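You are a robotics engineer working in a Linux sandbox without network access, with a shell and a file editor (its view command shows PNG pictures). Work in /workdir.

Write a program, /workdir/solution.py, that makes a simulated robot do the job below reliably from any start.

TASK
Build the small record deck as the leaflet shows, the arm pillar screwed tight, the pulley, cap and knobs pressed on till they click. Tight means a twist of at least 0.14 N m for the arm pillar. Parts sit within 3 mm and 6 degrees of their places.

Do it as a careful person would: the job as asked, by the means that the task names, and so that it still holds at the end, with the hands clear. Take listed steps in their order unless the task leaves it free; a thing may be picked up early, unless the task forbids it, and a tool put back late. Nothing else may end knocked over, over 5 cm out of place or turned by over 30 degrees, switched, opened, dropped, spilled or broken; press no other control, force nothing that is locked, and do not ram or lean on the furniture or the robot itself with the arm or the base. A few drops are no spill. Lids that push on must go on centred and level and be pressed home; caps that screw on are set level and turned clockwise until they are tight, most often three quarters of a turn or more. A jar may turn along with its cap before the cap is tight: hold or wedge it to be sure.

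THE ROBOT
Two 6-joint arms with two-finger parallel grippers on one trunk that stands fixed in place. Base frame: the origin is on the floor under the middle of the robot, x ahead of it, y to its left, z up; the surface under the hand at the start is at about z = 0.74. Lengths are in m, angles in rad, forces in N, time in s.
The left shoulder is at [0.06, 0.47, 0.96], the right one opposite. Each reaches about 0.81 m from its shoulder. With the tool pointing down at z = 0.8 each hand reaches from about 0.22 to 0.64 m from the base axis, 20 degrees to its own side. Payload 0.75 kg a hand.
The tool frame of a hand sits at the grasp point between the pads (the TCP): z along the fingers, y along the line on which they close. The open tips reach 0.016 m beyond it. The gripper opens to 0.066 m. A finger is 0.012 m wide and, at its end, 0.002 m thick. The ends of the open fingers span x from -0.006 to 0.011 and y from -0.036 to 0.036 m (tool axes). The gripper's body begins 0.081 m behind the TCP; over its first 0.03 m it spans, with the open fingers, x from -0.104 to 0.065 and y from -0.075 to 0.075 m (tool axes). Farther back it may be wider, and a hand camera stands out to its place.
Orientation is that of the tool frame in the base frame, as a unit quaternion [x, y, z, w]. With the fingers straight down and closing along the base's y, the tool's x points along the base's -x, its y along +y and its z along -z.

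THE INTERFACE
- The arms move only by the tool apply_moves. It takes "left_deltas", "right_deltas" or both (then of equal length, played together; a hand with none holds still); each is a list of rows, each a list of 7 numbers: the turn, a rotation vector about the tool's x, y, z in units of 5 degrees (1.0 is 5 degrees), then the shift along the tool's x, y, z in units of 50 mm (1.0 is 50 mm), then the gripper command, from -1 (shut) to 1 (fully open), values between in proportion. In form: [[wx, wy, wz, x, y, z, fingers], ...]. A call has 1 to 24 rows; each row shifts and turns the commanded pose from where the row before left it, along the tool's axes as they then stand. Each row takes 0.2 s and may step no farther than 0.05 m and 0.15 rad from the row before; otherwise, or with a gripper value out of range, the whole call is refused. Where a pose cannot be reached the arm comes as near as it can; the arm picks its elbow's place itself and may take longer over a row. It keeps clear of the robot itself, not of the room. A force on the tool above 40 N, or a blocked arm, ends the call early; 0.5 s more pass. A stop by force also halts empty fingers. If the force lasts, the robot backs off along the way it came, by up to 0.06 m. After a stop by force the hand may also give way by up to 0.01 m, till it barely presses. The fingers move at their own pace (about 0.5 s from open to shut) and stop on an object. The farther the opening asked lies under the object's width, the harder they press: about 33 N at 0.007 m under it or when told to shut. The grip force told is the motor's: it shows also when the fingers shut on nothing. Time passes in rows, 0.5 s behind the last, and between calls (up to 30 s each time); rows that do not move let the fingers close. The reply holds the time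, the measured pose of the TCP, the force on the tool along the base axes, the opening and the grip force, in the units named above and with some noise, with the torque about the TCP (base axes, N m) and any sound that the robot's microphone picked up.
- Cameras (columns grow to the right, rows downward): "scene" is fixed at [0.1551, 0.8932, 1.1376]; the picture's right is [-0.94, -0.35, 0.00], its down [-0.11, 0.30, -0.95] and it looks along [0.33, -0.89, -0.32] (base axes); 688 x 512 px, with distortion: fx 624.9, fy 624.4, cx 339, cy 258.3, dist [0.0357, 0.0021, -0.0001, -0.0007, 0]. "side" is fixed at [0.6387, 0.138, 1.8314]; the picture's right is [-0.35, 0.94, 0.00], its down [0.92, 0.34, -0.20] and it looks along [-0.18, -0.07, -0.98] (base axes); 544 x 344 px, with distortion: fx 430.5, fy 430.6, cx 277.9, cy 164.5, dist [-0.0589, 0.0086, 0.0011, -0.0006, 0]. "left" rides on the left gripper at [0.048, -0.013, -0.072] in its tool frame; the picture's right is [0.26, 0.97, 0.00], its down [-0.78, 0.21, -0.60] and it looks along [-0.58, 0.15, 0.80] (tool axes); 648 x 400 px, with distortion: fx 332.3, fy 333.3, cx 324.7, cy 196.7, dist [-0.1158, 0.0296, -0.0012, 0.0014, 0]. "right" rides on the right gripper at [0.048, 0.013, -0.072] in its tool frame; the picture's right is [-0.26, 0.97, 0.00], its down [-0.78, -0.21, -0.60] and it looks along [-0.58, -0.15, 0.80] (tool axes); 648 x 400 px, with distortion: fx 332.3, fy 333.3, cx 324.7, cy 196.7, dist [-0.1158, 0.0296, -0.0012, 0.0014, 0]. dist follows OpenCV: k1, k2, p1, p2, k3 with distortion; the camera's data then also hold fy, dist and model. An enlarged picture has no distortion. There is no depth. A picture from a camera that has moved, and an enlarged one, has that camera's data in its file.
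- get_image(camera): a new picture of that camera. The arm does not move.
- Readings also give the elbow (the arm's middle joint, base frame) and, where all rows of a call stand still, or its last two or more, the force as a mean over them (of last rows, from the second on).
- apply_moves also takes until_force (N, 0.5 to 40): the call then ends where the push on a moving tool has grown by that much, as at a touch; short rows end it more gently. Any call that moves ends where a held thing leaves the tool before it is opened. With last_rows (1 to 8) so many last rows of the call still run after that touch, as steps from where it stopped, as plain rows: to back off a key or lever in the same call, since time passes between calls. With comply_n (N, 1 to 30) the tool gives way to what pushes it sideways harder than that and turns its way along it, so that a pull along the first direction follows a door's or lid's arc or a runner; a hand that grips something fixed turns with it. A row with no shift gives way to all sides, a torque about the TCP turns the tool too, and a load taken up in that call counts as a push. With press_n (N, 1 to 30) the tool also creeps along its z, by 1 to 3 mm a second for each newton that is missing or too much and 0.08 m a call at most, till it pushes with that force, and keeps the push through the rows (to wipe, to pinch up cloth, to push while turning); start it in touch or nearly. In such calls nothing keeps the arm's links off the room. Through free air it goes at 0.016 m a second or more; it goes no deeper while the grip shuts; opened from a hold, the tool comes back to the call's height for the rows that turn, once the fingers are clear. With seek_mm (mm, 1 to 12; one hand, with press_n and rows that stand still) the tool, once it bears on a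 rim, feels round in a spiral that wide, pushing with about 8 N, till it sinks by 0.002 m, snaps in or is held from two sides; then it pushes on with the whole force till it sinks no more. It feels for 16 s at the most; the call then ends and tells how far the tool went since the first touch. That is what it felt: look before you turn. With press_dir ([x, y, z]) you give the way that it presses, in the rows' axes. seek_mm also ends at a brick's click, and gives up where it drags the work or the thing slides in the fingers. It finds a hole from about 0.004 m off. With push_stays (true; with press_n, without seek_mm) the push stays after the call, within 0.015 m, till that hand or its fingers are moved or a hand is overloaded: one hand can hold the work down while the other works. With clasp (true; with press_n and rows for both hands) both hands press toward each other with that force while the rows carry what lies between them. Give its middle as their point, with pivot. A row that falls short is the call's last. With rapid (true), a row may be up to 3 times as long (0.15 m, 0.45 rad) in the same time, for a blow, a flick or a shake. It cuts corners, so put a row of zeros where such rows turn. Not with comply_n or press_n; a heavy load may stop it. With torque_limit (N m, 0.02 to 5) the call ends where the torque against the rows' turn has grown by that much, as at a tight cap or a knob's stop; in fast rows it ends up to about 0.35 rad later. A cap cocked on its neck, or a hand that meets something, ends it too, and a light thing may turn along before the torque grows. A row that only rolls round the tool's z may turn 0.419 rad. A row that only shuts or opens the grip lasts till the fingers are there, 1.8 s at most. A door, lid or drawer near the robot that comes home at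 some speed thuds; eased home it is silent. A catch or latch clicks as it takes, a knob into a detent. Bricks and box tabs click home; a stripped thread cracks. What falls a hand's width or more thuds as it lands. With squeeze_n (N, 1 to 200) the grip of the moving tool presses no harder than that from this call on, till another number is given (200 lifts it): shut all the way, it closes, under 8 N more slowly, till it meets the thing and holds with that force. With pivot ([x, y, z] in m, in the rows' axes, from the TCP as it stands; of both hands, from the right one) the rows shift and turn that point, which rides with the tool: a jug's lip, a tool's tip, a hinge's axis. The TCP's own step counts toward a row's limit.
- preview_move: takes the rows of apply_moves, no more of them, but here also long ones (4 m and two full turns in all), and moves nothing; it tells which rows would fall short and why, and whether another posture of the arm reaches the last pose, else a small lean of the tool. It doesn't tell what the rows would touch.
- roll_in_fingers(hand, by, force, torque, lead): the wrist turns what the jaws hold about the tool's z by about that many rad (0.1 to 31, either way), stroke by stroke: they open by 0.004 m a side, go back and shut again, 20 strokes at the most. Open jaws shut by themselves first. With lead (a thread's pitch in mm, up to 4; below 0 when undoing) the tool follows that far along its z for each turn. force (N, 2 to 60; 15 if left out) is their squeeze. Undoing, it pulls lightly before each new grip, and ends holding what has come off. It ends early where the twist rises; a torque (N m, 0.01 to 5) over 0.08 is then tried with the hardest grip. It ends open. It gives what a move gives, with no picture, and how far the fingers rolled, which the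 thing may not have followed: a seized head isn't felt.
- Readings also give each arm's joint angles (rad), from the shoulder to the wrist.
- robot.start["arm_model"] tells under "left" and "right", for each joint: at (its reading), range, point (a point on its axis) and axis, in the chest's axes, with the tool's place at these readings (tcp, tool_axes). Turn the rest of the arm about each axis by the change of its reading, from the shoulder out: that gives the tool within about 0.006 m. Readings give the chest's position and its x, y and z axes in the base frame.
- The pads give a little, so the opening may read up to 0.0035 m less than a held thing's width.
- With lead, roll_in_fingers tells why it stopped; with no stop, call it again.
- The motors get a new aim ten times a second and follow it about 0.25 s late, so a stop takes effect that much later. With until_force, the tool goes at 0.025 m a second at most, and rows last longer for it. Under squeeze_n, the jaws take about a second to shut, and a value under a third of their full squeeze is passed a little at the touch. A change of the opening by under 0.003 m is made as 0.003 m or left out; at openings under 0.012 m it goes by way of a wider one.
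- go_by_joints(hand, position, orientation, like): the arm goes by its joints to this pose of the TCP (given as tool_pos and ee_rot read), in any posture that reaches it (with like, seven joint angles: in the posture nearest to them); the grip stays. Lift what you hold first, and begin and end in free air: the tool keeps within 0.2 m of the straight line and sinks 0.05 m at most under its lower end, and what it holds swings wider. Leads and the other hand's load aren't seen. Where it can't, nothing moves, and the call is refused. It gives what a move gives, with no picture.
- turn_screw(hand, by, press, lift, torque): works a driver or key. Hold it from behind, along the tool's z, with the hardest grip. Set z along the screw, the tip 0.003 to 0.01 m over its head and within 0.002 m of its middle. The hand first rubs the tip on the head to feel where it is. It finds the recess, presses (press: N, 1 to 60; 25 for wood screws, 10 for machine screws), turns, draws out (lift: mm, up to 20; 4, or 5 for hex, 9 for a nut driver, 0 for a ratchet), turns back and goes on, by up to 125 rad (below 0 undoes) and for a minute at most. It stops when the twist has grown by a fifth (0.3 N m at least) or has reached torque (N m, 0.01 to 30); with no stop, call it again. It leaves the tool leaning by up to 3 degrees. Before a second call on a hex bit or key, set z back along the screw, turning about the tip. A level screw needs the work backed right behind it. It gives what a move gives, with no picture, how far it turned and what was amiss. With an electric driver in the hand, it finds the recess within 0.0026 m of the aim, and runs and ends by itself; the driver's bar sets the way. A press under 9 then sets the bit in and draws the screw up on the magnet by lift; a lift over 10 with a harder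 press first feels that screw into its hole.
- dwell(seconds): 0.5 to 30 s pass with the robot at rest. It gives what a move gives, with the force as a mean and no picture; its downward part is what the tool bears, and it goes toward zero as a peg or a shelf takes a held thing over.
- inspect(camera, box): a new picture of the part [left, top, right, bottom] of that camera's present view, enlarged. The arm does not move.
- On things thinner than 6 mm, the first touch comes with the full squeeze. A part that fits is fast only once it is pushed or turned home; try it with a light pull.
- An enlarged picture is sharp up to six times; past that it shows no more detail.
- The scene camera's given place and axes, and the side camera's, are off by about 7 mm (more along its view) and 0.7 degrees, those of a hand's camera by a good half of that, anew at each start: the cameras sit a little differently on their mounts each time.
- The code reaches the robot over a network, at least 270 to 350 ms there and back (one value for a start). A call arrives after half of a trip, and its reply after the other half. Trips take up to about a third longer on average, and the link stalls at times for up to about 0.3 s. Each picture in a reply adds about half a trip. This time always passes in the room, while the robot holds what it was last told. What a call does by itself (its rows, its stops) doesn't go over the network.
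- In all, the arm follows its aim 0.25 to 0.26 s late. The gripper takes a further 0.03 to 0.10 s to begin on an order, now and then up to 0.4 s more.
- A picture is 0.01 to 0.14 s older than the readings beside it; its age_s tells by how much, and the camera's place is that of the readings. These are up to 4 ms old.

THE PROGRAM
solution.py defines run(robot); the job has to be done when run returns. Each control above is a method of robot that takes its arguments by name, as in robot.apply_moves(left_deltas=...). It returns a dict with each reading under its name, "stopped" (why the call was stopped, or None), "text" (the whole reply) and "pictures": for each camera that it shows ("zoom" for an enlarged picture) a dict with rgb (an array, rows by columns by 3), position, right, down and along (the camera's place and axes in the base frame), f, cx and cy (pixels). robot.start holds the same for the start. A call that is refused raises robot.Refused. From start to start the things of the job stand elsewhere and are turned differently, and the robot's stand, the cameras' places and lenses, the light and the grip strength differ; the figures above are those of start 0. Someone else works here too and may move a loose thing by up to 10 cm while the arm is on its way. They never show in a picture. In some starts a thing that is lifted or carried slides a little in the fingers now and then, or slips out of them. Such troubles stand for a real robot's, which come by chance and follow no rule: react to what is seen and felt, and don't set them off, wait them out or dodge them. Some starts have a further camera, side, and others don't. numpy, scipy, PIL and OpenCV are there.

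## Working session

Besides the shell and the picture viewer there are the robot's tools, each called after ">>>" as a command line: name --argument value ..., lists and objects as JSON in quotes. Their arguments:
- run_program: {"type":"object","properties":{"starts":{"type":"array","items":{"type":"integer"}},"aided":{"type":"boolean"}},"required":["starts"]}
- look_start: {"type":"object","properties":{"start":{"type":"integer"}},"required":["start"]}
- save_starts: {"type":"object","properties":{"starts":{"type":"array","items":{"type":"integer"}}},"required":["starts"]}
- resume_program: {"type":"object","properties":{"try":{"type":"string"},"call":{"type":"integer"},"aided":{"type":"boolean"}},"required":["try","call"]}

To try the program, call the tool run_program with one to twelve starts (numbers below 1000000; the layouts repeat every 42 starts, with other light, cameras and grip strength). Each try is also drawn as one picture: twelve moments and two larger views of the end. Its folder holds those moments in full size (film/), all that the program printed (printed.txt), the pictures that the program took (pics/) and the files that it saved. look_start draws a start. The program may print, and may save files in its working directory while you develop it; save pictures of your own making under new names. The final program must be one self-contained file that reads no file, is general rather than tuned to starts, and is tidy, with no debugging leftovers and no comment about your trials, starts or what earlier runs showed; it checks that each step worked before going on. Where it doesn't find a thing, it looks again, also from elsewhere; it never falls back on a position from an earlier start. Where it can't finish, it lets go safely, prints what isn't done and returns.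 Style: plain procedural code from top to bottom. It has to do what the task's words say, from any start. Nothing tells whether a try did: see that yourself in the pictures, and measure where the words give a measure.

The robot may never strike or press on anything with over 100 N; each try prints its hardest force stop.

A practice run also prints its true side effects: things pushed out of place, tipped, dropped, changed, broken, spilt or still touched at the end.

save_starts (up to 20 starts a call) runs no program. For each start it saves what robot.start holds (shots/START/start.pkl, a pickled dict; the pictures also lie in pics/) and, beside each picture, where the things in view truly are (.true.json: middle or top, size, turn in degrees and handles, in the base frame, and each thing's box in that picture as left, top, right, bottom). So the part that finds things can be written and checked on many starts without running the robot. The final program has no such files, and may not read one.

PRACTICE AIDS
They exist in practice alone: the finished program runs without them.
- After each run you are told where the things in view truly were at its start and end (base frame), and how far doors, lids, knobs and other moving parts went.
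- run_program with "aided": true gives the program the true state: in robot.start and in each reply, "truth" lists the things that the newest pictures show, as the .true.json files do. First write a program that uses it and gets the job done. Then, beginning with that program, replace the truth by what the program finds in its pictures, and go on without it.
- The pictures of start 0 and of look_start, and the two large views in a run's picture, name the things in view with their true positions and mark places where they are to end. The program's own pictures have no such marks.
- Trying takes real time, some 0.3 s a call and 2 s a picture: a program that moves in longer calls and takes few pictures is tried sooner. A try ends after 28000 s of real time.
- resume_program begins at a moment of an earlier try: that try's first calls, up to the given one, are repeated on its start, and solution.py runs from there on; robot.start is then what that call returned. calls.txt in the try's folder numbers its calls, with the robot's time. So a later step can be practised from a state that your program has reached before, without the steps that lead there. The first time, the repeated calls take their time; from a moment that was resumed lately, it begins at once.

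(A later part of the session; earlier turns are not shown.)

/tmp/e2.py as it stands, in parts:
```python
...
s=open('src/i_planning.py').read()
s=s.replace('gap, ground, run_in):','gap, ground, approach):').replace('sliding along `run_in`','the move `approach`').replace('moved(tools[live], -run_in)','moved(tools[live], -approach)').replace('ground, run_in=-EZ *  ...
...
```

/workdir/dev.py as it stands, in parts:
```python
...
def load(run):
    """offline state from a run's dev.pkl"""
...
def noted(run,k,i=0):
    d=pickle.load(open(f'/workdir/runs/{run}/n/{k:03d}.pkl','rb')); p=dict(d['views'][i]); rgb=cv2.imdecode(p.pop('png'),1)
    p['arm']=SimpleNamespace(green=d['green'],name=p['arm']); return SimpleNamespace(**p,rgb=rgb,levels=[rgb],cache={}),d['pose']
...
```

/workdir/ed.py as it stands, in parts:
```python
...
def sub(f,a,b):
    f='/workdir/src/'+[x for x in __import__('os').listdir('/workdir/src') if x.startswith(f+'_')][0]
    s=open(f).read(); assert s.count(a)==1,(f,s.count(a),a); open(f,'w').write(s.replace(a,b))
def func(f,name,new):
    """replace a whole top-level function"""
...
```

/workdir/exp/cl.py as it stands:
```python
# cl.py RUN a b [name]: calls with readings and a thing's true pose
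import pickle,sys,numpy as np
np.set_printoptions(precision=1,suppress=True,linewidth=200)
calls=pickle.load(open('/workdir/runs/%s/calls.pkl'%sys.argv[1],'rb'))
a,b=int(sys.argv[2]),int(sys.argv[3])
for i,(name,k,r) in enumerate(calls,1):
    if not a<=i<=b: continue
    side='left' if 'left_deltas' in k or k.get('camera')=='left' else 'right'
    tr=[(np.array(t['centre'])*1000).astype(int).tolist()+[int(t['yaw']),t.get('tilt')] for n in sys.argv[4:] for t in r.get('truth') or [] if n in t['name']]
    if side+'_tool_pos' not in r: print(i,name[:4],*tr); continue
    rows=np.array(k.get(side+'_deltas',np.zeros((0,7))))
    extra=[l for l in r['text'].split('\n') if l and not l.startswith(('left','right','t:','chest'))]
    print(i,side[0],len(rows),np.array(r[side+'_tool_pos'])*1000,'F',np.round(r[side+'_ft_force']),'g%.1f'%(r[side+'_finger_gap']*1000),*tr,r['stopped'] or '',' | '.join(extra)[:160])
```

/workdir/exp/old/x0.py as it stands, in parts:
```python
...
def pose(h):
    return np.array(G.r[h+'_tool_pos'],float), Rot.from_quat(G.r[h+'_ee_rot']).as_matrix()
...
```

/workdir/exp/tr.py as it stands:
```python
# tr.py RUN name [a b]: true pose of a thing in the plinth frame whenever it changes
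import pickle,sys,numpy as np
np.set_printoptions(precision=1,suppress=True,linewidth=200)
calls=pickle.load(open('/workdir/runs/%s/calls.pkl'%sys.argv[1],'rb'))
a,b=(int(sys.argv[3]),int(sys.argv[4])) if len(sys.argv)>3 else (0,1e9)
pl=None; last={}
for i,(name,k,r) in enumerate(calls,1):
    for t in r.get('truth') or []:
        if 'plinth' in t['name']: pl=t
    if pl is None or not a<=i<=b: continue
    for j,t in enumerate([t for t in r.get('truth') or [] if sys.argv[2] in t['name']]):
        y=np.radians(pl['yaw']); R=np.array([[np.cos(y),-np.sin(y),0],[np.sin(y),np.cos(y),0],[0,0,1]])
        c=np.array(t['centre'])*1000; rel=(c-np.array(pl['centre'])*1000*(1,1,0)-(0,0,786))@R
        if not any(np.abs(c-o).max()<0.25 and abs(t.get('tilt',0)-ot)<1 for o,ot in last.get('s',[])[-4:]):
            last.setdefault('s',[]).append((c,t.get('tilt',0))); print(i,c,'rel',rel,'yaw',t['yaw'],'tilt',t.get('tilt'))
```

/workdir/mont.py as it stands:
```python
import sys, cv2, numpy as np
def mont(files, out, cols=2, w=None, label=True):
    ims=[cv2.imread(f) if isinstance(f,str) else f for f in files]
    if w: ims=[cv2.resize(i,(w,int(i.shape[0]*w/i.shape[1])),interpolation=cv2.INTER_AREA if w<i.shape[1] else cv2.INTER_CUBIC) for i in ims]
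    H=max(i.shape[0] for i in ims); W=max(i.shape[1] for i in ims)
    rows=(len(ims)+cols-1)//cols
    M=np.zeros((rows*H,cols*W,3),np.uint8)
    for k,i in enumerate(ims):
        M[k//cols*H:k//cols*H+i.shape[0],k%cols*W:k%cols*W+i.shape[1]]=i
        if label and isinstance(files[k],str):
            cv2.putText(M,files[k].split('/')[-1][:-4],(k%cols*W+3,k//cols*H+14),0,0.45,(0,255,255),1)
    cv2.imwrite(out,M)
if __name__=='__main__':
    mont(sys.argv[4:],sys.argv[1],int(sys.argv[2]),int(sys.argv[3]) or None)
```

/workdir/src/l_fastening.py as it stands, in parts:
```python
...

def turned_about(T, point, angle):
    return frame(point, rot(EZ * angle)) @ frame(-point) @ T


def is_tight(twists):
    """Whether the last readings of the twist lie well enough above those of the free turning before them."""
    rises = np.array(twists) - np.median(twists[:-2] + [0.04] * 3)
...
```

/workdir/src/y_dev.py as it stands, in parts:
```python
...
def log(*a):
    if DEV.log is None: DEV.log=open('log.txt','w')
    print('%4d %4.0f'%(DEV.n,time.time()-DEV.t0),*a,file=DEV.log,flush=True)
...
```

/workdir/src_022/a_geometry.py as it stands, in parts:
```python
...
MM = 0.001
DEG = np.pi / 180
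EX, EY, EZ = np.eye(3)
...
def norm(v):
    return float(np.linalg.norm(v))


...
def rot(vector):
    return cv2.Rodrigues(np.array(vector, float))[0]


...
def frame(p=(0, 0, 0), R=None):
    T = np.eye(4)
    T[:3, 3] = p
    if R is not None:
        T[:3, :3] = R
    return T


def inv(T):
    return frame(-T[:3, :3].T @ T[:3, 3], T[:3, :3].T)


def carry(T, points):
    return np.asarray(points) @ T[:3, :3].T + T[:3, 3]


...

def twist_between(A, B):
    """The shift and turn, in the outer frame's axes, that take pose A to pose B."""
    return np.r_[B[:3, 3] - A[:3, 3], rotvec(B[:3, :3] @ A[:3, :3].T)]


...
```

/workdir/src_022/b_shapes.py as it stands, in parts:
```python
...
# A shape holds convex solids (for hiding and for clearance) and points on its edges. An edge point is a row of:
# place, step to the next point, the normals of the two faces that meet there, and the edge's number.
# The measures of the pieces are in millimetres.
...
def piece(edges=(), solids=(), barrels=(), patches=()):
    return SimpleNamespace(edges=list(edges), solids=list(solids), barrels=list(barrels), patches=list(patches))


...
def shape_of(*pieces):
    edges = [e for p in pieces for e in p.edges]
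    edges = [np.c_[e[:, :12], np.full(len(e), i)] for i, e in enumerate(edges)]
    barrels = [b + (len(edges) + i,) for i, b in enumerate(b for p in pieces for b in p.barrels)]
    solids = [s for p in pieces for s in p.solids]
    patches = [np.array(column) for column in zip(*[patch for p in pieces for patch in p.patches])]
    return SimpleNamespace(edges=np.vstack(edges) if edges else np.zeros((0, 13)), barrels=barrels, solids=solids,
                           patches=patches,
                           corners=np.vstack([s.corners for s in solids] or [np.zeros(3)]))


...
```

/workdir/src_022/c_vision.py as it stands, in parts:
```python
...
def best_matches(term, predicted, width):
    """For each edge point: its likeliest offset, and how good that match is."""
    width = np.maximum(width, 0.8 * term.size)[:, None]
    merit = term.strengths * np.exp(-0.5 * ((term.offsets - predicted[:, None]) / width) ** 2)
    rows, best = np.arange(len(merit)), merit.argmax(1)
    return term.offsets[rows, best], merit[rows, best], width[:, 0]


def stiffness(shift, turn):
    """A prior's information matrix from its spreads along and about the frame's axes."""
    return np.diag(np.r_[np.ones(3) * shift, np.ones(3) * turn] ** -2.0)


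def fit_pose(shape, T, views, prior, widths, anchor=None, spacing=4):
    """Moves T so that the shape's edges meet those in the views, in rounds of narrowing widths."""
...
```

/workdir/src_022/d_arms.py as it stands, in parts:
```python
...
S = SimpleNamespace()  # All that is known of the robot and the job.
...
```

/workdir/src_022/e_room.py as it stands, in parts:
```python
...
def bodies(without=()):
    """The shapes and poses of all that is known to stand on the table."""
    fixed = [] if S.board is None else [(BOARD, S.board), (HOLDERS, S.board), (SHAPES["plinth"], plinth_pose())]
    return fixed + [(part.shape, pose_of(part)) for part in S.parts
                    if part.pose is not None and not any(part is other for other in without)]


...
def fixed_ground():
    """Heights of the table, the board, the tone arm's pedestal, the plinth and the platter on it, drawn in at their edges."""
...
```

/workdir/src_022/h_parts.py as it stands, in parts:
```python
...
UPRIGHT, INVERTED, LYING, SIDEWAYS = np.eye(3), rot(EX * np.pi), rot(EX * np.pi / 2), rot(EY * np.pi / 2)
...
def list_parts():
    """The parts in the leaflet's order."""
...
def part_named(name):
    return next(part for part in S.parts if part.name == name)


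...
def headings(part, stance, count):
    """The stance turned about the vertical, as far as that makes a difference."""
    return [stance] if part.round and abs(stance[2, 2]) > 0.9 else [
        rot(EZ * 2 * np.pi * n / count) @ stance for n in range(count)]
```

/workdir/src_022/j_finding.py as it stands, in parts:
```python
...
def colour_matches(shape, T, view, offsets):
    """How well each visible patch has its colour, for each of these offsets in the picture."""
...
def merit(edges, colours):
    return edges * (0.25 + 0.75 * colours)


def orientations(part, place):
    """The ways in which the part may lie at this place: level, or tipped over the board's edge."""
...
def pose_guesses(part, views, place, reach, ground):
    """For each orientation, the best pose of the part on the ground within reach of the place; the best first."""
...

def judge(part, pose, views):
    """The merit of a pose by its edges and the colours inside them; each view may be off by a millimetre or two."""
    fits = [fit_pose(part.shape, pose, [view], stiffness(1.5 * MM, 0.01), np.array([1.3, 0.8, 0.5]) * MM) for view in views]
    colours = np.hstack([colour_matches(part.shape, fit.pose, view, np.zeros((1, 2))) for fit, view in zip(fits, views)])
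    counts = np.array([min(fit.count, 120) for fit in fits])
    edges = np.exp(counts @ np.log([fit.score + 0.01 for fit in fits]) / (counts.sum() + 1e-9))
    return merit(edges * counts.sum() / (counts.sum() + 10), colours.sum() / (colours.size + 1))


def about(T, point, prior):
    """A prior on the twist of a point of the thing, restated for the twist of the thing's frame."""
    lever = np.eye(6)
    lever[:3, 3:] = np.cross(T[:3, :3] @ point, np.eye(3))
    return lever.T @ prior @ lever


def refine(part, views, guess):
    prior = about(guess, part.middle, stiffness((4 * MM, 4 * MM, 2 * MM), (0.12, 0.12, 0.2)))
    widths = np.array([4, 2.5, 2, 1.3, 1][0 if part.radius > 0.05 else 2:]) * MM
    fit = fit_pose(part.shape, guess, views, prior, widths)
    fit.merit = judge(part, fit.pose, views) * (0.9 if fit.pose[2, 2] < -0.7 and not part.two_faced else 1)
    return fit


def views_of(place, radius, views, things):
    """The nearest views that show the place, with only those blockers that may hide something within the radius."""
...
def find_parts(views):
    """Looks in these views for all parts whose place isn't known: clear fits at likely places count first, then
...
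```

```bash
cd /workdir && ls runs/022_start17/n | egrep "^(207|209|214|216|157|155|150)_"; python3 mont.py /tmp/m.png 3 430 runs/022_start17/n/{207_examine_pillar0,207_examine_pillar1,209_measure_pillar0,214_measure_pillar0,157_measure_rest0,155_measure_rest0}.jpg
```

```text
150_measure_rest0.jpg
155_measure_rest0.jpg
157_measure_rest0.jpg
207_examine_pillar0.jpg
207_examine_pillar1.jpg
209_measure_pillar0.jpg
214_measure_pillar0.jpg
216_measure_pillar0.jpg
```

View /tmp/m.png

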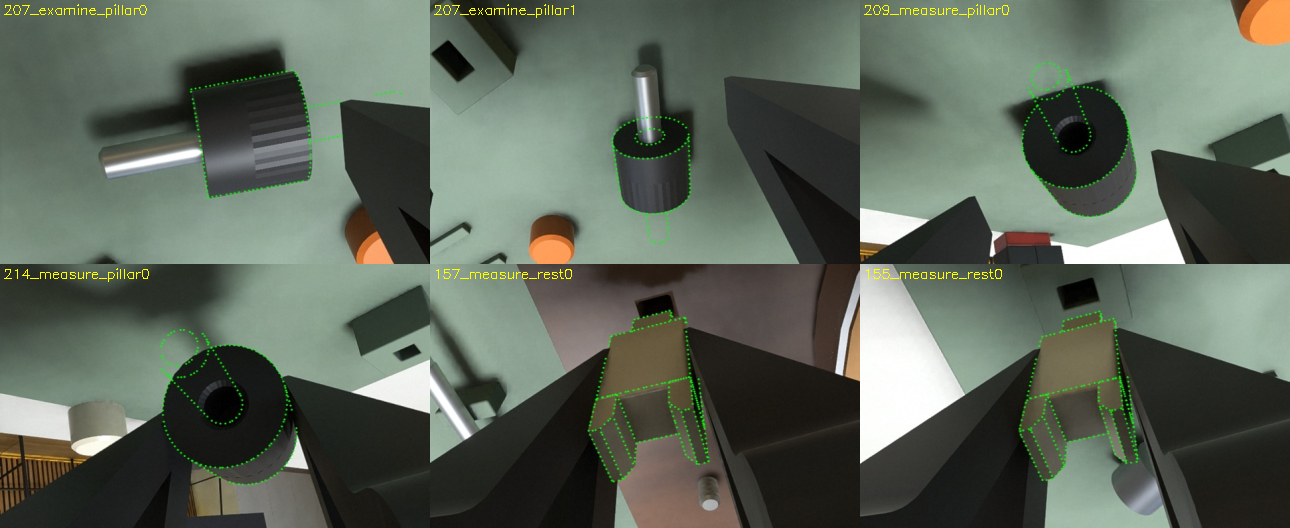

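```bash
cd /workdir && cat dev.py | head -70; cat py; cat exp/d6.py
```

```text
import os, glob, pickle, json, sys, time
ROOT=os.path.dirname(os.path.abspath(__file__)) if '__file__' in globals() and 'dev.py' in __file__ else '/workdir'
def source(): return ''.join(open(f).read() for f in sorted(glob.glob('/workdir/src/[a-w]_*.py')))
exec(compile(source(),'lib','exec'))
np.set_printoptions(precision=3,suppress=True,linewidth=200)
from mont import mont
def draw(view,items,scale=1,crop=None):
    img=np.ascontiguousarray(view.rgb[:,:,::-1]); 
    if scale!=1: img=cv2.resize(img,None,fx=scale,fy=scale,interpolation=cv2.INTER_CUBIC)
    allp=[]
    for k,(shape,T) in enumerate(items):
        e,px,n,d=visible_edges(shape,T,view,3/scale)
        px=(px+0.5)*scale-0.5; allp.append(px)
        for p in px: cv2.circle(img,(int(p[0]*16),int(p[1]*16)),8,[(0,255,0),(255,0,255),(0,255,255),(255,255,0)][k%4],-1,cv2.LINE_AA,4)
    if crop and len(allp[0]):
        lo=np.maximum(allp[0].min(0)-crop,0).astype(int); hi=(allp[0].max(0)+crop).astype(int); img=img[lo[1]:hi[1],lo[0]:hi[0]]
    return img
def fitsz(img,w,h):
    s=min(w/img.shape[1],h/img.shape[0]); return cv2.resize(img,None,fx=s,fy=s,interpolation=cv2.INTER_AREA if s<1 else cv2.INTER_CUBIC)
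NAMES={'deck plinth':'plinth','idler wheel':'idler','platter spindle':'spindle','deck platter':'platter','record weight':'weight','arm rest':'rest','tone arm':'arm','counterweight':'counterweight','headshell':'headshell','motor pulley':'pulley','arm pillar':'pillar','pivot cap':'cap','deck knob':'knob'}
def true_pose(t):
    n=NAMES[t['name']]; R=rot(EZ*t['yaw']*DEG); c=np.array(t['centre'])
    if n=='plinth': return frame([c[0],c[1],0.75+PLINTH_TOP],R)
    if n=='counterweight': R=R@rot(EX*np.pi/2)
    s=SHAPES[n].corners; return frame(c-R@(s.min(0)+s.max(0))/2,R)
class FakeRobot: pass
def load(run):
    """offline state from a run's dev.pkl"""
    import glob
    d=pickle.load(open(f'/workdir/runs/{run}/dev.pkl','rb'))
    S.board,S.parts,S.arms,S.clicks=None,[],[],0
    for n,name in enumerate(('left','right')):
        S.arms.append(SimpleNamespace(name=name,shoulder=SHOULDERS[name],held=None,grasp=None,opening=FULL_GAP,gap=0.066,state=slice(n*len(ARM_SPREADS),(n+1)*len(ARM_SPREADS)),mount=d['mounts'][name][0],given_mount=d['mounts'][name][1]))
    views=[]
    for p in d['views']:
        p=dict(p); rgb=cv2.imdecode(p.pop('png'),1); arm=S.arms[p.pop('arm')=='right']
        v=SimpleNamespace(**p,rgb=rgb,levels=[rgb],cache={},arm=arm)
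        v.carried=[(fingers(v.gap),np.eye(4))]; place_view(v,v.tool); views.append(v)
    S.calibration,S.doubt=d['cal'],d['doubt']; S.prior=(S.calibration.copy(),S.doubt); S.sightings=[]
    return d,views
U6=np.r_[[1000]*3,[57.3]*3]
SURVEYS=(2,3,5,6,7,9,10,11,13,14,15,16)
def survey_run(st,run='012'):
    d,views=load(f'{run}_start{st}'); S.board=d['board']
    th={}
    for f in glob.glob(f'/workdir/shots/{st%42}/pics/*.true.json'):
        for t in json.load(open(f))['things']: th[(t['name'],tuple(t['centre']))]=t
    th=list(th.values()); B=[t for t in th if 'board' in t['name']][0]; P=[t for t in th if t['name']=='deck plinth'][0]
    off=np.r_[(plinth_pose()[:3,3]-P['centre'])[:2],S.board[2,3]-0.75]
    S.random=np.random.default_rng(0)
    truth=[dict(t,name=NAMES[t['name']],centre=np.array(t['centre'])+off,T=shifted(true_pose(t),off)) for t in th if t['name'] in NAMES and t['name']!='deck plinth']
    return views,truth,(S.board[:3,3]-off-B['centre'])[:2]*1000,off*1000
def note(*a,**k): pass
def noted(run,k,i=0):
    d=pickle.load(open(f'/workdir/runs/{run}/n/{k:03d}.pkl','rb')); p=dict(d['views'][i]); rgb=cv2.imdecode(p.pop('png'),1)
    p['arm']=SimpleNamespace(green=d['green'],name=p['arm']); return SimpleNamespace(**p,rgb=rgb,levels=[rgb],cache={}),d['pose']
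def rectify(view,T,origin,u,v,su,sv,px=10,gamma=0.6):
    a,b=np.meshgrid(np.arange(su[0],su[1],1/px),np.arange(sv[1],sv[0],-1/px))
    P=(np.array(origin)+a[...,None]*u+b[...,None]*v)*MM; pix=project(view,carry(T,P.reshape(-1,3)))[0].reshape(a.shape+(2,))
    im=cv2.remap(view.rgb[:,:,::-1].copy(),pix.astype(np.float32),None,cv2.INTER_CUBIC); im=((im/255.)**gamma*255).astype(np.uint8)
    for x in range(int(np.ceil(su[0]/5))*5,int(su[1])+1,5):
        for y in range(int(np.ceil(sv[0]/5))*5,int(sv[1])+1,5):
            c=(int((x-su[0])*px),int((sv[1]-y)*px)); cv2.circle(im,c,2,(0,0,255) if x==0 or y==0 else (0,255,0),-1)
            if x==int(np.ceil(su[0]/5))*5: cv2.putText(im,str(y),(c[0]+3,c[1]+4),0,.4,(0,255,255))
    return im
#!/bin/bash
cd /workdir; rm -f tmp/a.png; PYTHONPATH=/workdir:$PYTHONPATH OPENBLAS_NUM_THREADS=1 exec python3 "$@"
from dev import *
run=os.environ.get('RUN','012')
for st in map(int,sys.argv[1:]):
    views,truth,e,off=survey_run(st,run); t0=time.time(); S.parts=list_parts()
    learn_green(views); find_parts(views); out=[]; ims=[]
    for p in S.parts:
        if p.pose is None: out.append(p.name[:4]+' NONE'); continue
        c=carry(p.fit.pose,p.middle); t=min([t for t in truth if t['name']==p.name],key=lambda t:norm(t['centre']-c)); d=norm(t['centre']-c)*1000
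        tilt=angle_between(p.fit.pose[:3,2],EZ)/DEG; tt=abs(tilt-90) if p.name=='counterweight' else min(tilt,180-tilt) if p.name=='idler' else tilt
        bad=d>6 or abs(tt-t['tilt'])>12 or (p.name in('headshell','arm') and abs(wrap(heading(p.fit.pose[:3,0])-t['yaw']*DEG))>0.2)
        out.append('%s %.2f'%(p.name[:4],p.fit.merit)+(' [BAD %.0fmm %d/%d]'%(d,tt,t['tilt']) if bad else ''))
    print(st,'%.0fs'%(time.time()-t0),' '.join(out),flush=True)
```

```bash
cd /workdir && cat > exp/f1.py <<'EOF'
from dev import *
d,_=load('022_start17'); S.board=d['board']; S.parts=list_parts(); part=part_named('pillar')
(v0,pose),(v1,_)=noted('022_start17',207,0),noted('022_start17',207,1)
views=[v0,v1]; ground=fixed_ground(); place=carry(pose,part.core.centre)-EZ*0.012
print(part.core.centre, len(orientations(part,place)))
for sc,T in pose_guesses(part,views,place,10*MM,ground)[:9]:
    f=refine(part,views,T); print('%.2f'%sc,T[:3,2],'->%.2f %.2f'%(f.merit,f.score),f.pose[:3,2],carry(f.pose,part.core.centre))
flip=pose@frame(2*part.core.centre,INVERTED)
f=refine(part,views,flip); print('flip %.2f %.2f'%(f.merit,f.score),f.pose[:3,2],carry(f.pose,part.core.centre))
EOF
./py exp/f1.py
```

```text
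[0.    0.    0.012] 19
0.38 [-0.342 -0.94   0.   ] ->0.67 0.79 [-0.424 -0.906  0.002] [ 0.394 -0.256  0.766]
0.29 [0.342 0.94  0.   ] ->0.53 0.66 [0.427 0.904 0.002] [ 0.394 -0.256  0.766]
0.26 [-0.643 -0.766  0.   ] ->0.53 0.69 [-0.453 -0.891 -0.024] [ 0.395 -0.256  0.766]
0.25 [ 0. -1.  0.] ->0.20 0.36 [-0.131 -0.991  0.014] [ 0.389 -0.254  0.764]
0.24 [-0.866  0.5    0.   ] ->0.21 0.37 [-0.895  0.446  0.019] [ 0.396 -0.255  0.767]
0.22 [0.643 0.766 0.   ] ->0.51 0.65 [ 0.432  0.902 -0.   ] [ 0.394 -0.256  0.766]
0.21 [0. 0. 1.] ->0.19 0.31 [ 0.04  -0.075  0.996] [ 0.395 -0.255  0.764]
0.21 [ 0.866 -0.5    0.   ] ->0.21 0.32 [ 0.915 -0.404  0.001] [ 0.395 -0.255  0.765]
0.19 [0. 1. 0.] ->0.13 0.24 [0.055 0.998 0.039] [ 0.392 -0.253  0.763]
flip 0.53 0.73 [-0.439 -0.898 -0.036] [ 0.395 -0.256  0.766]
```

```bash
cd /workdir && cat >> dev.py <<'EOF'
def state(run,tag):
    d,n=pickle.load(open(f'/workdir/runs/{run}/ck_{tag}.pkl','rb')); vars(S).update(d); old=S.parts; S.parts=list_parts()
    for a,b in zip(old,S.parts):
        for key in ('pose','mounted','fastened','done','last_seen','clicks'): setattr(b,key,getattr(a,key))
EOF
cat > exp/f1.py <<'EOF'
from dev import *
state('022_start17','5pillar'); part=part_named('pillar')
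print(carry(part.pose,part.core.centre),part.pose[:3,2])
(v0,pose),(v1,_)=noted('022_start17',207,0),noted('022_start17',207,1)
views=[v0,v1]; ground=fixed_ground(); place=carry(part.pose,part.core.centre)-EZ*0.012
own=views_of(place,part.radius*1.5+0.03,views,bodies([part])[2:])
for sc,T in pose_guesses(part,own,place,10*MM,ground)[:7]:
    f=refine(part,own,T); print('%.2f'%sc,T[:3,2],'->%.2f %.2f'%(f.merit,f.score),f.pose[:3,2],carry(f.pose,part.core.centre))
EOF
./py exp/f1.py
```

```text
[ 0.398 -0.257  0.765] [-0.421 -0.907 -0.007]
0.36 [-0.342 -0.94   0.   ] ->0.53 0.73 [-0.439 -0.898 -0.038] [ 0.395 -0.256  0.766]
0.28 [0.342 0.94  0.   ] ->0.53 0.65 [0.427 0.904 0.003] [ 0.394 -0.256  0.766]
0.28 [-0.643 -0.766  0.   ] ->0.45 0.68 [-0.462 -0.887 -0.016] [ 0.394 -0.256  0.766]
0.25 [ 0. -1.  0.] ->0.18 0.36 [-0.11  -0.994 -0.004] [ 0.389 -0.253  0.764]
0.23 [0.643 0.766 0.   ] ->0.52 0.66 [ 0.432  0.902 -0.001] [ 0.394 -0.256  0.766]
0.22 [-0.866  0.5    0.   ] ->0.20 0.31 [-0.895  0.444 -0.049] [ 0.396 -0.255  0.765]
0.22 [ 0.866 -0.5    0.   ] ->0.20 0.33 [ 0.916 -0.402  0.008] [ 0.395 -0.255  0.765]
```

```bash
cd /workdir && python3 exp/cl.py 022_start0 216 224 platter | grep -v spindle | ./sq | cut -c1-120; W=140 ./lg 022_start0 4rest 5pillar 'close |slide|measure' | head -12; W=120 ./lg 022_start0 6arm 7cap 'close |plinth edge' | awk '$1>436 && $1<465'; python3 exp/cl.py 022_start0 447 459 'tone arm' | ./sq | cut -c1-120
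```

```text
216 l 2 [526.3 317.6 794.8] F [-6. 2. 2.] g48.7 [514, -8, 799, 98, 0] [522, 313, 767, 60, 0] 
217 l 2 [526.9 317. 794.7] F [-2. 1. 2.] g48.7 [514, -8, 799, 98, 0] [522, 313, 767, 60, 0] 
218 l 2 [527.4 319.2 794.5] F [-4. 1. 1.] g48.7 [514, -8, 799, 98, 0] [522, 313, 767, 60, 0] 
219 l 2 [526.9 319.2 794.6] F [-7. 1. 2.] g36.5 [514, -8, 799, 98, 0] [522, 314, 767, 60, 0] 
220 l 6 [523.6 320.6 797.] F [0. -1. -9.] g36.5 [514, -8, 799, 98, 0] [519, 316, 770, 60, 1] 
221 l 3 [523.9 321. 798.1] F [0. -2. -4.] g36.5 [514, -8, 799, 98, 0] [519, 316, 770, 59, 1] 
222 l 2 [524. 322.3 797.7] F [-4. 1. -1.] g48.5 [514, -8, 799, 98, 0] [519, 316, 767, 59, 0] 
223 l 9 [515.6 332. 829.9] F [6. -3. -4.] g48.5 [514, -8, 799, 98, 0] [519, 316, 767, 59, 0] 
224 l 17 [332.7 468.7 1152.8] F [1. 0. -4.] g48.5 [514, -8, 799, 98, 0] [519, 316, 767, 59, 0] 
263 CHECKPOINT 4rest 263
267 #144 examine rest merit 0.55 edge 0.63 n 723 at [431.89 -325.57 777.18] axis [-0. -0.01 1.] 
267 #145 plan rest ('right', 1, (0.01), (0.05))
274 #151 closed rest [16.8 0.01 0.07 -0.18]
281 #156 plinth edge 0.36 n 86 moved [-0.44 -0.05 -0. 0.01 0.01 0.] 
281 #157 SETBACK rest the plinth is not where it was
285 #158 plinth edge 0.78 n 270 moved [0.51 -0.48 0.04 -0.02 -0.02 0.11] 
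287 #159 plinth edge 0.73 n 217 moved [-0.32 0.51 -0.2 0.04 0.07 -0.03] 
305 #171 plinth edge 0.68 n 336 moved [-0.27 -0.22 -0.43 -0.01 -0.08 0.1] 
306 #173 seated rest [104.68 -20.27 -12.68]
306 #174 error rest [0.32 0.44 0.44]
437 #234 measure arm merit 0.62 edge 0.70 n 199 moved [-0.18 0.07 -0.14 0. 0.23 -0.12] 
437 #235 measure arm merit 0.62 edge 0.70 n 199 moved [-0.2 0.08 -0.12 0.03 0.26 -0.12] 
438 #236 plinth edge 0.73 n 110 moved [0.03 0.08 -0.36 -0.05 0.04 -0.16] 
440 #237 plinth edge 0.68 n 103 moved [0.16 -0.1 -0.28 -0.05 0.01 -0.1] 
440 #238 measure arm merit 0.61 edge 0.69 n 207 moved [-0.1 -0.09 -0.13 -0.09 0.1 -0.03] 
440 #239 measure arm merit 0.61 edge 0.69 n 205 moved [-0.18 -0.07 -0.05 0.06 0.33 0.06] 
446 #246 slide arm [22.5 27.03 -1.12 -1.51 0. -2.8 -4.3 0.5]
447 #247 slide arm [19. 24.95 -2.25 -2.39 0. 5.3 5.9 13.4]
448 ! apply_moves stopped in row 4 (right hand): it sank and bears again, or is held from two sides; the commanded pose 
448 #248 seek arm (array([20.47, -1.33, -4.01, 0.]), array([-3.4, -2.5, 0.2]), 'stopped in row 4 (right hand): it sank a
449 #249 lean arm [20.37 -1.32 -4.01 0. -1. -1.1 5.4]
450 #250 lean arm [19.17 -1.2 -3.21 0. 5.2 6. 14.]
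455 #251 plinth edge 0.76 n 224 moved [-0.07 0.27 -0.03 -0. -0.01 0.17] 
456 #252 measure arm merit 0.10 edge 0.11 n 416 moved [0.17 0.08 9.47 -0.12 0.07 -0.43] 
458 #253 plinth edge 0.75 n 239 moved [0.22 -0.08 -0.15 -0.05 -0.03 -0.] 
459 #254 measure arm merit 0.32 edge 0.33 n 381 moved [1.22 3.12 19.03 -7.49 3.12 9.25] 
461 #255 plinth edge 0.72 n 232 moved [0.1 0.52 0.15 0.05 -0.06 0.05] 
462 #256 measure arm merit 0.48 edge 0.54 n 315 moved [1.18 0.84 20.27 -12.3 3.58 6.04] 
462 #257 seated arm [103.59 54.58 44.47]
462 #258 error arm [20.07 3.03 14.16]
464 #259 plinth edge 0.76 n 247 moved [0.33 -0.4 0.04 -0.05 -0.07 -0.04] 
447 r 2 [409.3 -85.4 851.8] F [5. 6. 13.] g20.8 [397, -59, 843, -160, 1] 
448 r 4 [408.6 -83.5 847.1] F [-3. -2. 0.] g20.8 [395, -60, 830, -161, 19] stopped in row 4 (right hand): it sank and be
449 r 3 [408.6 -83.5 847.] F [-1. -1. 5.] g20.8 [395, -60, 830, -161, 19] 
450 r 3 [408.5 -84.3 845.8] F [5. 6. 14.] g20.8 [394, -61, 829, -161, 18] 
451 r 3 [408.3 -84.2 846.1] F [-1. 0. -2.] g20.8 [394, -61, 829, -161, 18] 
452 r 2 [408.2 -84.3 846.5] F [0. 1. -2.] g33.8 [395, -61, 829, -161, 18] 
453 r 9 [409.7 -76.7 888.1] F [-1. -1. -4.] g33.8 [395, -61, 829, -161, 18] 
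454 r 9 [384.8 -150.2 913.2] F [6. 5. -1.] g65.7 [395, -61, 829, -161, 18] 
455 get_ [395, -61, 829, -161, 18]
456 insp [395, -61, 829, -161, 18]
457 r 6 [390.8 -138.8 908.2] F [-6. -5. -1.] g65.7 [395, -61, 829, -161, 18] 
458 get_ [395, -61, 829, -161, 18]
459 insp [395, -61, 829, -161, 18]
```

```bash
cd /workdir && W=120 ./lg 022_start0 6arm 7cap | awk '$1>=440 && $1<447' | egrep "close|slide"; cat > exp/sl.py <<'EOF'
# sl.py RUN...: each insertion: number of close steps, then height over the mouth/across error/force for the first slide steps
import sys,re,numpy as np
DEPTH=dict(pulley=9.5,idler=13,spindle=22,platter=26,rest=13,pillar=13.8,arm=25,cap=9,headshell=13,counterweight=23.5,weight=10,knob=10)
for run in sys.argv[1:]:
    closes=0; out=[]; res=[]
    for l in open('/workdir/runs/%s/log.txt'%run):
        m=re.match(r'\s*(\d+)\s+\d+ #\d+ (\w+) (\w+)\s+(.*)',l)
        if not m: continue
        if m[2]=='close': closes+=1
        elif m[2]=='slide':
            v=np.array(m[4].strip('[]\n ').split(),float)
            if not out: out=['%s(%d)'%(m[3][:4],closes)]
            if len(out)<4 and (len(out)<2 or prev>-2): out.append('%.1f/%.1f'%(v[1]-DEPTH[m[3]],np.linalg.norm(v[2:5])))
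            prev=v[1]-DEPTH[m[3]]
        else:
            if m[2]=='seek': out.append('SEEK')
            if out: res.append(' '.join(out))
            out=[]; closes=0
    print(run[4:],'; '.join(res))
EOF
python3 exp/sl.py 022_start{2,4,8,17,0}
```

```text
440 #240 close plinth [-0.13 0.49 -0. 5.08]
441 #241 close plinth [0.48 0.59 -0. 3.36]
442 #242 close plinth [-0.15 0.18 -0. -1.27]
443 #243 close plinth [0.02 0.59 -0. -2.36]
444 #244 close plinth [0.72 1.3 -0. -0.08]
445 #245 close plinth [-0.34 -0.03 0. 2.48]
446 #246 slide arm [22.5 27.03 -1.12 -1.51 0. -2.8 -4.3 0.5]
start2 pull(6) -2.7/0.7; idle(4) -3.6/0.5; spin(3) -1.9/1.0 -5.0/1.0; plat(2) -3.3/1.5; rest(3) -2.4/0.4; pill(3) -2.2/0.5; arm(2) -1.1/0.9 -5.9/0.7; cap(2) -2.2/0.9; head(3) -0.8/0.1 -1.0/1.1 -0.9/1.4; head(3) -1.0/1.0 -5.8/0.3; coun(9) 1.3/0.6 -0.2/0.9 -6.3/0.6; weig(3) -1.5/0.4 -6.3/0.2; knob(3) -1.2/0.9 -1.3/1.0 -1.9/1.9 SEEK; knob(3) -0.9/0.6 -6.0/0.5
start4 pull(3) -1.6/1.1 -1.7/1.3 -6.4/2.7; idle(8) -1.8/0.5 -7.2/0.1; spin(5) -1.8/0.4 -8.1/0.4; plat(7) -0.9/0.7 -4.8/0.9; rest(4) -1.4/0.5 -6.4/0.5; pill(6) -1.7/0.4 -7.3/1.1; arm(3) -3.7/1.6; cap(3) -1.9/0.6 -6.2/0.4; head(2) -1.3/1.2 -1.5/2.5 0.2/0.8; head(5) -1.1/1.2 -1.0/3.5 1.4/0.6; coun(8) -1.1/4.1 -2.5/5.5; coun(8) -1.6/2.6 -2.0/4.5 -0.6/1.0; coun(3) -2.9/0.6; weig(1) -3.0/0.6; knob(6) -1.9/0.4 -2.6/1.9 SEEK; knob(5) -1.6/0.7 -4.2/0.2
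start8 pull(3) -0.8/0.6 -1.3/0.8 -5.3/2.4; idle(6) -1.8/0.6 -1.8/0.5 -1.9/0.7 SEEK; spin(3) -1.1/0.3 -5.8/0.7; plat(4) -3.6/0.7; rest(2) -1.9/1.1 -5.2/1.0; pill(3) -1.9/0.5 -3.7/1.3 SEEK; arm(5) -1.8/0.9 -5.1/1.0; cap(2) -1.7/0.4 -5.2/1.0; head(4) -2.6/0.5; coun(8) -1.8/0.8 -5.6/0.5; weig(2) -2.3/0.9; knob(8) -2.9/0.7; knob(3) -2.3/0.4
start17 pull(4) -2.0/0.2; idle(6) -2.3/0.5; spin(2) -1.0/1.2 -0.9/2.4 SEEK; plat(3) -3.1/1.3; rest(3) -0.5/0.5 -0.7/0.7 SEEK; pill(4) -2.3/1.4 SEEK; arm(5) -3.0/0.5; cap(3) -2.4/0.8; head(5) 0.7/1.9 0.4/4.4 0.6/2.1; coun(8) -1.5/0.9 -5.0/1.0; weig(5) -2.8/1.0; knob(4) -1.3/0.5 -1.7/1.2 -3.4/3.2 SEEK; knob(4) -0.6/1.4 -4.9/0.5
start0 pull(3) 0.3/0.2 -1.4/0.2 -2.9/2.9 SEEK; idle(6) -1.6/1.2 -1.0/1.8 -1.6/2.5 SEEK; spin(2) -1.2/0.4 -8.1/1.1; plat(3) -1.1/1.0 -6.7/2.1; rest(3) -1.9/1.0 -7.2/1.0; pill(8) -2.5/0.2; arm(6) 2.0/1.9 -0.1/3.3 SEEK; arm(3) -1.9/0.4 -4.3/0.3; cap(3) -0.1/0.6 -5.8/0.6; head(8) -0.6/4.6 -1.1/4.9 -0.9/1.8; coun(5) -1.2/1.6 -1.1/1.4 -1.5/0.8; weig(2) -1.5/0.1 -7.2/0.1; knob(3) -1.3/0.8 -1.4/0.9 -3.6/3.5 SEEK; knob(2) -1.2/1.1 -1.6/1.9 -2.3/3.1 SEEK
```

```bash
cd /workdir && W=100 ./lg 022_start4 9counterweight 10weight 'plinth edge' | awk '$1>650 && $1<682' | sed -E 's/#[0-9]+ //; s/counterweight/cw/; s/ plinth//' | head -48; python3 exp/cl.py 022_start4 653 668 counterweight | ./sq | cut -c1-100
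```

```text
651 close [0.01 -0.4 -0.94 6.05]
652 close [0. 0.1 -0.54 4.49]
653 close [0. -0.1 -0.34 3.57]
654 close [0.01 -0.9 -1.54 3.05]
655 close [0.02 -1.09 -1.74 3.04]
656 close [0.01 -0.59 -0.65 2.53]
657 close [0.01 -0.59 -0.55 2.31]
659 slide cw [21. 22.44 -0.04 2.75 2.98 16.4 7.5 -4.3]
660 slide cw [17.5 20.98 -0.05 5.14 1.99 17.1 7.7 -5.4]
661 slide cw [14. 17.81 -0.07 7.16 0.51 17.5 6.4 -3.4]
662 slide cw [8. 7.52 -0.05 5.08 -0.12 9.1 6. -2.5]
663 slide cw [1.52 1.71 -0.03 3.68 -0.02 9.2 5.1 -2.4]
664 slide cw [-3. -3.19 -0.02 2.36 -0.4 9. 6.2 -1.7]
670 edge 0.14 n 71 moved [-0.23 1.15 0.06 0.03 -0. 0.19] 
670 SETBACK cw the is not where it was
672 edge 0.74 n 231 moved [-3.11 -0.68 -0.12 -0.01 0.07 -1.29] 
674 edge 0.76 n 167 moved [-0.43 -0.29 -0.18 -0.07 0.05 -0.03] 
676 measure arm merit 0.61 edge 0.78 n 102 moved [-0.18 -0.26 0.01 -0.03 -0.1 0.49] 
677 measure cw merit 0.73 edge 0.88 n 166 moved [2.81 0.18 0.05 -0. -0.32 0.29] 
677 seated cw [-0.22 28.31 8.05]
677 error cw [2.81 0.22 0.43]
679 edge 0.77 n 82 moved [0.27 -0.44 -0.03 0.01 -0.02 -0.08] 
679 measure arm merit 0.61 edge 0.72 n 133 moved [-0.26 0.75 0.33 -0.05 -0.08 0.93] 
680 measure cw merit 0.66 edge 0.79 n 225 moved [2.88 -0.15 0.02 -0. -0.22 0.03] 
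680 seated cw [0.13 28.38 8.01]
680 error cw [2.88 0.13 0.22]
680 plan cw ('right', 26, (0.04), (0.13))
653 r 2 [621.5 -154.9 825.6] F [-5. -4. -0.] g22.8 [627, -154, 818, -90, 9] 
654 r 2 [621. -154.1 826.8] F [-5. -3. -2.] g22.8 [627, -153, 819, -90, 9] 
655 r 2 [621. -153.9 827.] F [6. 3. -0.] g22.8 [627, -153, 820, -90, 9] 
656 r 2 [620.5 -154.4 825.9] F [7. 3. -1.] g22.8 [626, -153, 818, -90, 9] 
657 r 2 [620.3 -154.4 825.8] F [6. 3. -1.] g22.8 [626, -153, 818, -90, 9] 
658 r 2 [619.3 -154.8 824.4] F [4. 3. -1.] g22.8 [625, -153, 817, -90, 9] 
659 r 2 [615.5 -157.7 822.3] F [16. 8. -4.] g22.8 [621, -157, 814, -90, 8] 
660 r 2 [614. -160.1 823.3] F [17. 8. -5.] g22.8 [620, -159, 816, -91, 8] 
661 r 2 [610.8 -162.1 824.8] F [18. 6. -3.] g22.8 [617, -161, 817, -91, 8] 
662 r 2 [600.6 -160. 825.4] F [9. 6. -2.] g22.8 [606, -159, 818, -90, 8] 
663 r 2 [594.8 -158.6 825.3] F [9. 5. -2.] g22.8 [600, -158, 818, -90, 8] 
664 r 2 [589.9 -157.3 825.7] F [9. 6. -2.] g22.8 [595, -156, 818, -90, 8] 
665 r 3 [590. -157.3 826.] F [1. -0. -2.] g22.8 [595, -156, 818, -90, 8] 
666 r 2 [590. -157.3 826.1] F [4. 2. 0.] g35.7 [596, -156, 818, -91, 8] 
667 r 9 [576.2 -161.1 859.] F [6. 4. -2.] g35.7 [596, -156, 818, -91, 8] 
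668 r 24 [567.8 -180.7 929.5] F [1. 0. 1.] g66.0 [596, -156, 818, -91, 8] 
```

```bash
cd /workdir && python3 exp/cl.py 022_start17 1244 1251 pillar | ./sq | cut -c1-200; grep -E " turn | stroke " runs/022_start17/log.txt | ./sq | sed -E 's/#[0-9]+ turn pillar//' | cut -c1-90 | tail -12;  python3 exp/cl.py 022_start17 1213 1213 pillar; python3 exp/cl.py 022_start17 1164 1166 pillar | ./sq
```

```text
1244 r 2 [519.8 -91. 813.2] F [-1. -1. -2.] g38.2 [515, -98, 814, -84, 0] 
1245 r 24 [516.4 -89.4 816.1] F [-3. -3. -1.] g38.2 [515, -98, 814, -69, 0] 
1246 r 1 [518.1 -88.4 818.8] F [9. 7. -1.] g38.2 [515, -98, 814, -69, 0] 
1247 r 2 [520.3 -91.7 819.] F [12. 8. 1.] g23.4 [515, -98, 814, -66, 0] 
1248 r 7 [523.4 -98. 816.] F [9. 3. 14.] g21.6 [515, -98, 814, -111, 0] 
1249 r 6 [529.6 -107.5 815.6] F [-1. -1. -1.] g0.0 [515, -96, 814, -74, 0] stopped in row 5 (right hand): the held thing left the tool; the commanded pose is now the meas
1250 r 3 [529. -108.1 815.2] F [9. 6. -1.] g0.0 [515, -96, 814, -74, 0] 
1251 r 2 [528.7 -107.4 815.1] F [10. 8. -2.] g38.0 [515, -96, 814, -74, 0] 
1216 #629 stroke pillar ('right', (180.0), 0.0)
1227  ([0.09, 0.03, 0.04, 0.0], [([0.517, -0.097, 0.815], -91.0)])
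1235  ([0.05, 0.01, 0.06, -0.02], [([0.521, -0.095, 0.814], 97.0)])
1243  ([0.05, 0.06, 0.05, 0.08], [([0.515, -0.098, 0.814], -84.0)])
1261 #646 stroke pillar ('right', (180.0), 0.0)
1273  ([0.09, 0.06, 0.02, 0.02], [([0.514, -0.097, 0.813], 106.0)])
1281  ([0.04, 0.05, 0.03, 0.01], [([0.513, -0.098, 0.813], -73.0)])
1289  ([0.03, 0.04, 0.02, 0.03], [([0.515, -0.097, 0.812], 107.0)])
1297  ([0.06, 0.03, 0.0, 0.03], [([0.513, -0.098, 0.812], -73.0)])
1305  ([0.07, 0.06, 0.06, 0.05], [([0.516, -0.096, 0.811], 107.0)])
1311  ([0.06, 0.05, 0.26, 0.26], [([0.516, -0.096, 0.811], 71.0)])
1213 r 9 [497.  -92.3 857.8] F [ 5.  5. -3.] g37.6 [519, -95, 816, 86, 0]  
1164 r 12 [479.3 -87.9 842.7] F [2. 2. 2.] g32.0 [472, -64, 799, 119, 90] 
1165 insp [472, -64, 799, 119, 90]
1166 r 6 [474.5 -76.6 830.7] F [-4. -3. 2.] g32.0 [472, -64, 799, 119, 90] 
```

```bash
cd /workdir && cat ed.py | head -20; python3 - <<'EOF'
from ed import *
# A: weakest limb
sub('b','''    edges = [e for p in pieces for e in p.edges]
    edges = [np.c_[e[:, :12], np.full(len(e), i)] for i, e in enumerate(edges)]
    barrels = [b + (len(edges) + i,) for i, b in enumerate(b for p in pieces for b in p.barrels)]
''','''    edges = [np.c_[e[:, :12], np.full(len(e), n if p.solids else -1)] for n, p in enumerate(pieces) for e in p.edges]
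    barrels = [b + (n,) for n, p in enumerate(pieces) for b in p.barrels]
''')
sub('b',"and the edge's number.","and the number of its solid piece.")
func('j','judge','''def judge(part, pose, views):
    """The merit of a pose by its edges and the colours inside them; each view may be off by a millimetre or two.
    It is marked down if a whole piece of the shape is not to be seen."""
    fits = [fit_pose(part.shape, pose, [view], stiffness(1.5 * MM, 0.01), np.array([1.3, 0.8, 0.5]) * MM) for view in views]
    colours = np.hstack([colour_matches(part.shape, fit.pose, view, np.zeros((1, 2))) for fit, view in zip(fits, views)])
    counts = np.array([min(fit.count, 120) for fit in fits])
    edges = np.exp(counts @ np.log([fit.score + 0.01 for fit in fits]) / (counts.sum() + 1e-9))
    pieces, matches = np.hstack([np.zeros((2, 0))] + [
        (term.edges[:, 12], best_matches(term, 0 * term.size, 0.8 * MM)[1]) for fit in fits for term in fit.terms])
    weakest = min((matches[pieces == n].mean() for n in set(pieces) - {-1} if (pieces == n).mean() > 0.12), default=1)
    edges *= np.interp(weakest, (0.12, 0.35), (0.55, 1)) * counts.sum() / (counts.sum() + 10)
    return merit(edges, colours.sum() / (colours.size + 1))
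''')
func('j','refine','''def refine(part, views, guess):
    prior = about(guess, part.middle, stiffness((4 * MM, 4 * MM, 2 * MM), (0.12, 0.12, 0.2)))
    widths = np.array([4, 2.5, 2, 1.3, 1][0 if part.radius > 0.05 else 2:]) * MM
    turns = (0, -7 * DEG, 7 * DEG) if 0.025 < part.radius < 0.05 and abs(guess[2, 2]) < 0.9 else (0,)
    starts = [turned_about(guess, carry(guess, part.core.centre), turn) for turn in turns]
    fit = max((fit_pose(part.shape, T, views, prior, widths, guess) for T in starts), key=lambda fit: fit.score)
    fit.merit = judge(part, fit.pose, views) * (0.9 if fit.pose[2, 2] < -0.7 and not part.two_faced else 1)
    return fit
''')
func('l','turned_about','')
sub('a','''def twist_between(''','''def turned_about(T, point, angle):
    """The pose turned about the vertical through a point."""
    return frame(point, rot(EZ * angle)) @ frame(-point) @ T


def twist_between(''')
EOF
grep -n "\[:, 12\]\|, 12\]" src/*.py | head; ./py exp/f1.py
```

```text
import re
def sub(f,a,b):
    f='/workdir/src/'+[x for x in __import__('os').listdir('/workdir/src') if x.startswith(f+'_')][0]
    s=open(f).read(); assert s.count(a)==1,(f,s.count(a),a); open(f,'w').write(s.replace(a,b))
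def func(f,name,new):
    """replace a whole top-level function"""
    f='/workdir/src/'+[x for x in __import__('os').listdir('/workdir/src') if x.startswith(f+'_')][0]
    s=open(f).read(); m=re.search(r'^def %s\(.*?(?=\n\n\n|\Z)'%name,s,re.S|re.M); assert m,name
    end=m.end()
    if not new: end=min(len(s),end+3)
    out=s[:m.start()]+new.strip('\n')+s[end:]
    open(f,'w').write(out.rstrip('\n')+'\n')
src/j_finding.py:139:        (term.edges[:, 12], best_matches(term, 0 * term.size, 0.8 * MM)[1]) for fit in fits for term in fit.terms])
[ 0.398 -0.257  0.765] [-0.421 -0.907 -0.007]
0.36 [-0.342 -0.94   0.   ] ->0.67 0.75 [-0.421 -0.907 -0.002] [ 0.394 -0.256  0.766]
0.28 [0.342 0.94  0.   ] ->0.29 0.66 [0.427 0.904 0.003] [ 0.394 -0.256  0.766]
0.28 [-0.643 -0.766  0.   ] ->0.53 0.72 [-0.443 -0.896 -0.033] [ 0.395 -0.256  0.766]
0.25 [ 0. -1.  0.] ->0.22 0.42 [-0.197 -0.98   0.008] [ 0.389 -0.253  0.764]
0.23 [0.643 0.766 0.   ] ->0.28 0.67 [0.427 0.904 0.019] [ 0.395 -0.256  0.766]
0.22 [-0.866  0.5    0.   ] ->0.12 0.32 [-0.906  0.418 -0.061] [ 0.396 -0.256  0.766]
0.22 [ 0.866 -0.5    0.   ] ->0.11 0.33 [ 0.916 -0.402  0.008] [ 0.395 -0.255  0.765]
```

```bash
cd /workdir && python3 - <<'EOF'
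from ed import *
func('j','orientations','''def orientations(part, place):
    """The ways in which the part may lie at this place: level, tipped over the board's edge, as it is thought to lie
    or, near where it was lost, leaning on something."""
    level_ways = [R for stance in part.stances for R in headings(part, stance, 60 if part.name == "arm" else 18)]
    local, tipped = carry(inv(S.board), place), []
    for axis, half in ((EX, 0.39), (EY, 0.16)):
        if abs(abs(local @ axis) - half) < 0.022 and part.radius < 0.05:
            tipped += [(np.cross(EZ, S.board[:3, :3] @ axis * np.sign(local @ axis)), R) for R in level_ways[:19]]
    if part.pose is None and part.last_seen is not None and norm((place - part.last_seen)[:2]) < 0.1:
        tipped = [(hinge, R) for hinge in (EX, EY, -EX, -EY) for R in level_ways]
    turns = level_ways + [rot(hinge * tilt * DEG) @ R for hinge, R in tipped for tilt in (18, 38)]
    return turns if part.pose is None else turns + [part.pose[:3, :3]]
''')
EOF
cat > exp/f2.py <<'EOF'
from dev import *
state('022_start17','5pillar'); part=part_named('pillar'); part.pose=None; part.last_seen=np.array([0.523,-0.119,0.8])
views=[]
for k in range(230,240):
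    try: v,_=noted('022_start17',k)
    except Exception as e: continue
    v.arm=S.arms[v.arm.name=='right']; v.blockers=v.blockers[:1]; views.append(v)
t0=time.time(); find_parts(views); print(len(views),time.time()-t0, part.pose is not None and (part.fit.merit,carry(part.pose,part.middle),part.pose[:3,2]))
EOF
./py exp/f2.py; grep -n "examine\|SETBACK" runs/022_start17/log.txt | sed -n '14,24p' | ./sq; python3 exp/tr.py 022_start17 pillar 376 1170
```

```text
10 24.60151481628418 (np.float64(0.36082563338225593), array([ 0.512, -0.085,  0.808]), array([-0.096,  0.695, -0.712]))
287: 486 1909 #275 examine pillar merit 0.12 edge 0.18 n 478 at [250.87 420.84 757.57] axis [1. 0.01 0.05] 
324: 565 2158 #312 examine pillar merit 0.14 edge 0.30 n 518 at [696.18 19.69 755.09] axis [-0.65 -0.76 0.06] 
325: 565 2158 #313 SETBACK pillar it cannot be found
331: 581 2213 #319 examine pillar merit 0.15 edge 0.31 n 601 at [698.38 -49.68 755.84] axis [-0.03 -0.99 -0.11] 
346: 614 2327 #334 examine pillar merit 0.16 edge 0.31 n 557 at [706.18 46.5 753.66] axis [0.35 0.93 -0.1] 
409: 747 2785 #397 examine pillar merit 0.08 edge 0.19 n 310 at [501.53 -158.9 765.76] axis [-0.03 1. -0.01] 
410: 747 2785 #398 SETBACK pillar it cannot be found
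416: 762 2844 #404 examine pillar merit 0.14 edge 0.29 n 507 at [698.8 16.83 754.67] axis [-0.36 -0.93 -0.06] 
431: 795 2940 #419 examine pillar 
458: 854 3149 #446 examine pillar 
495: 933 3394 #483 examine pillar merit 0.13 edge 0.25 n 540 at [693.24 -14.89 754.56] axis [-0.66 0.75 0.02] 
376 [515. -87. 806.] rel [97. 50. 20.] yaw -65.0 tilt 139
1120 [472. -64. 799.] rel [74.  7. 13.] yaw 119.0 tilt 90
```

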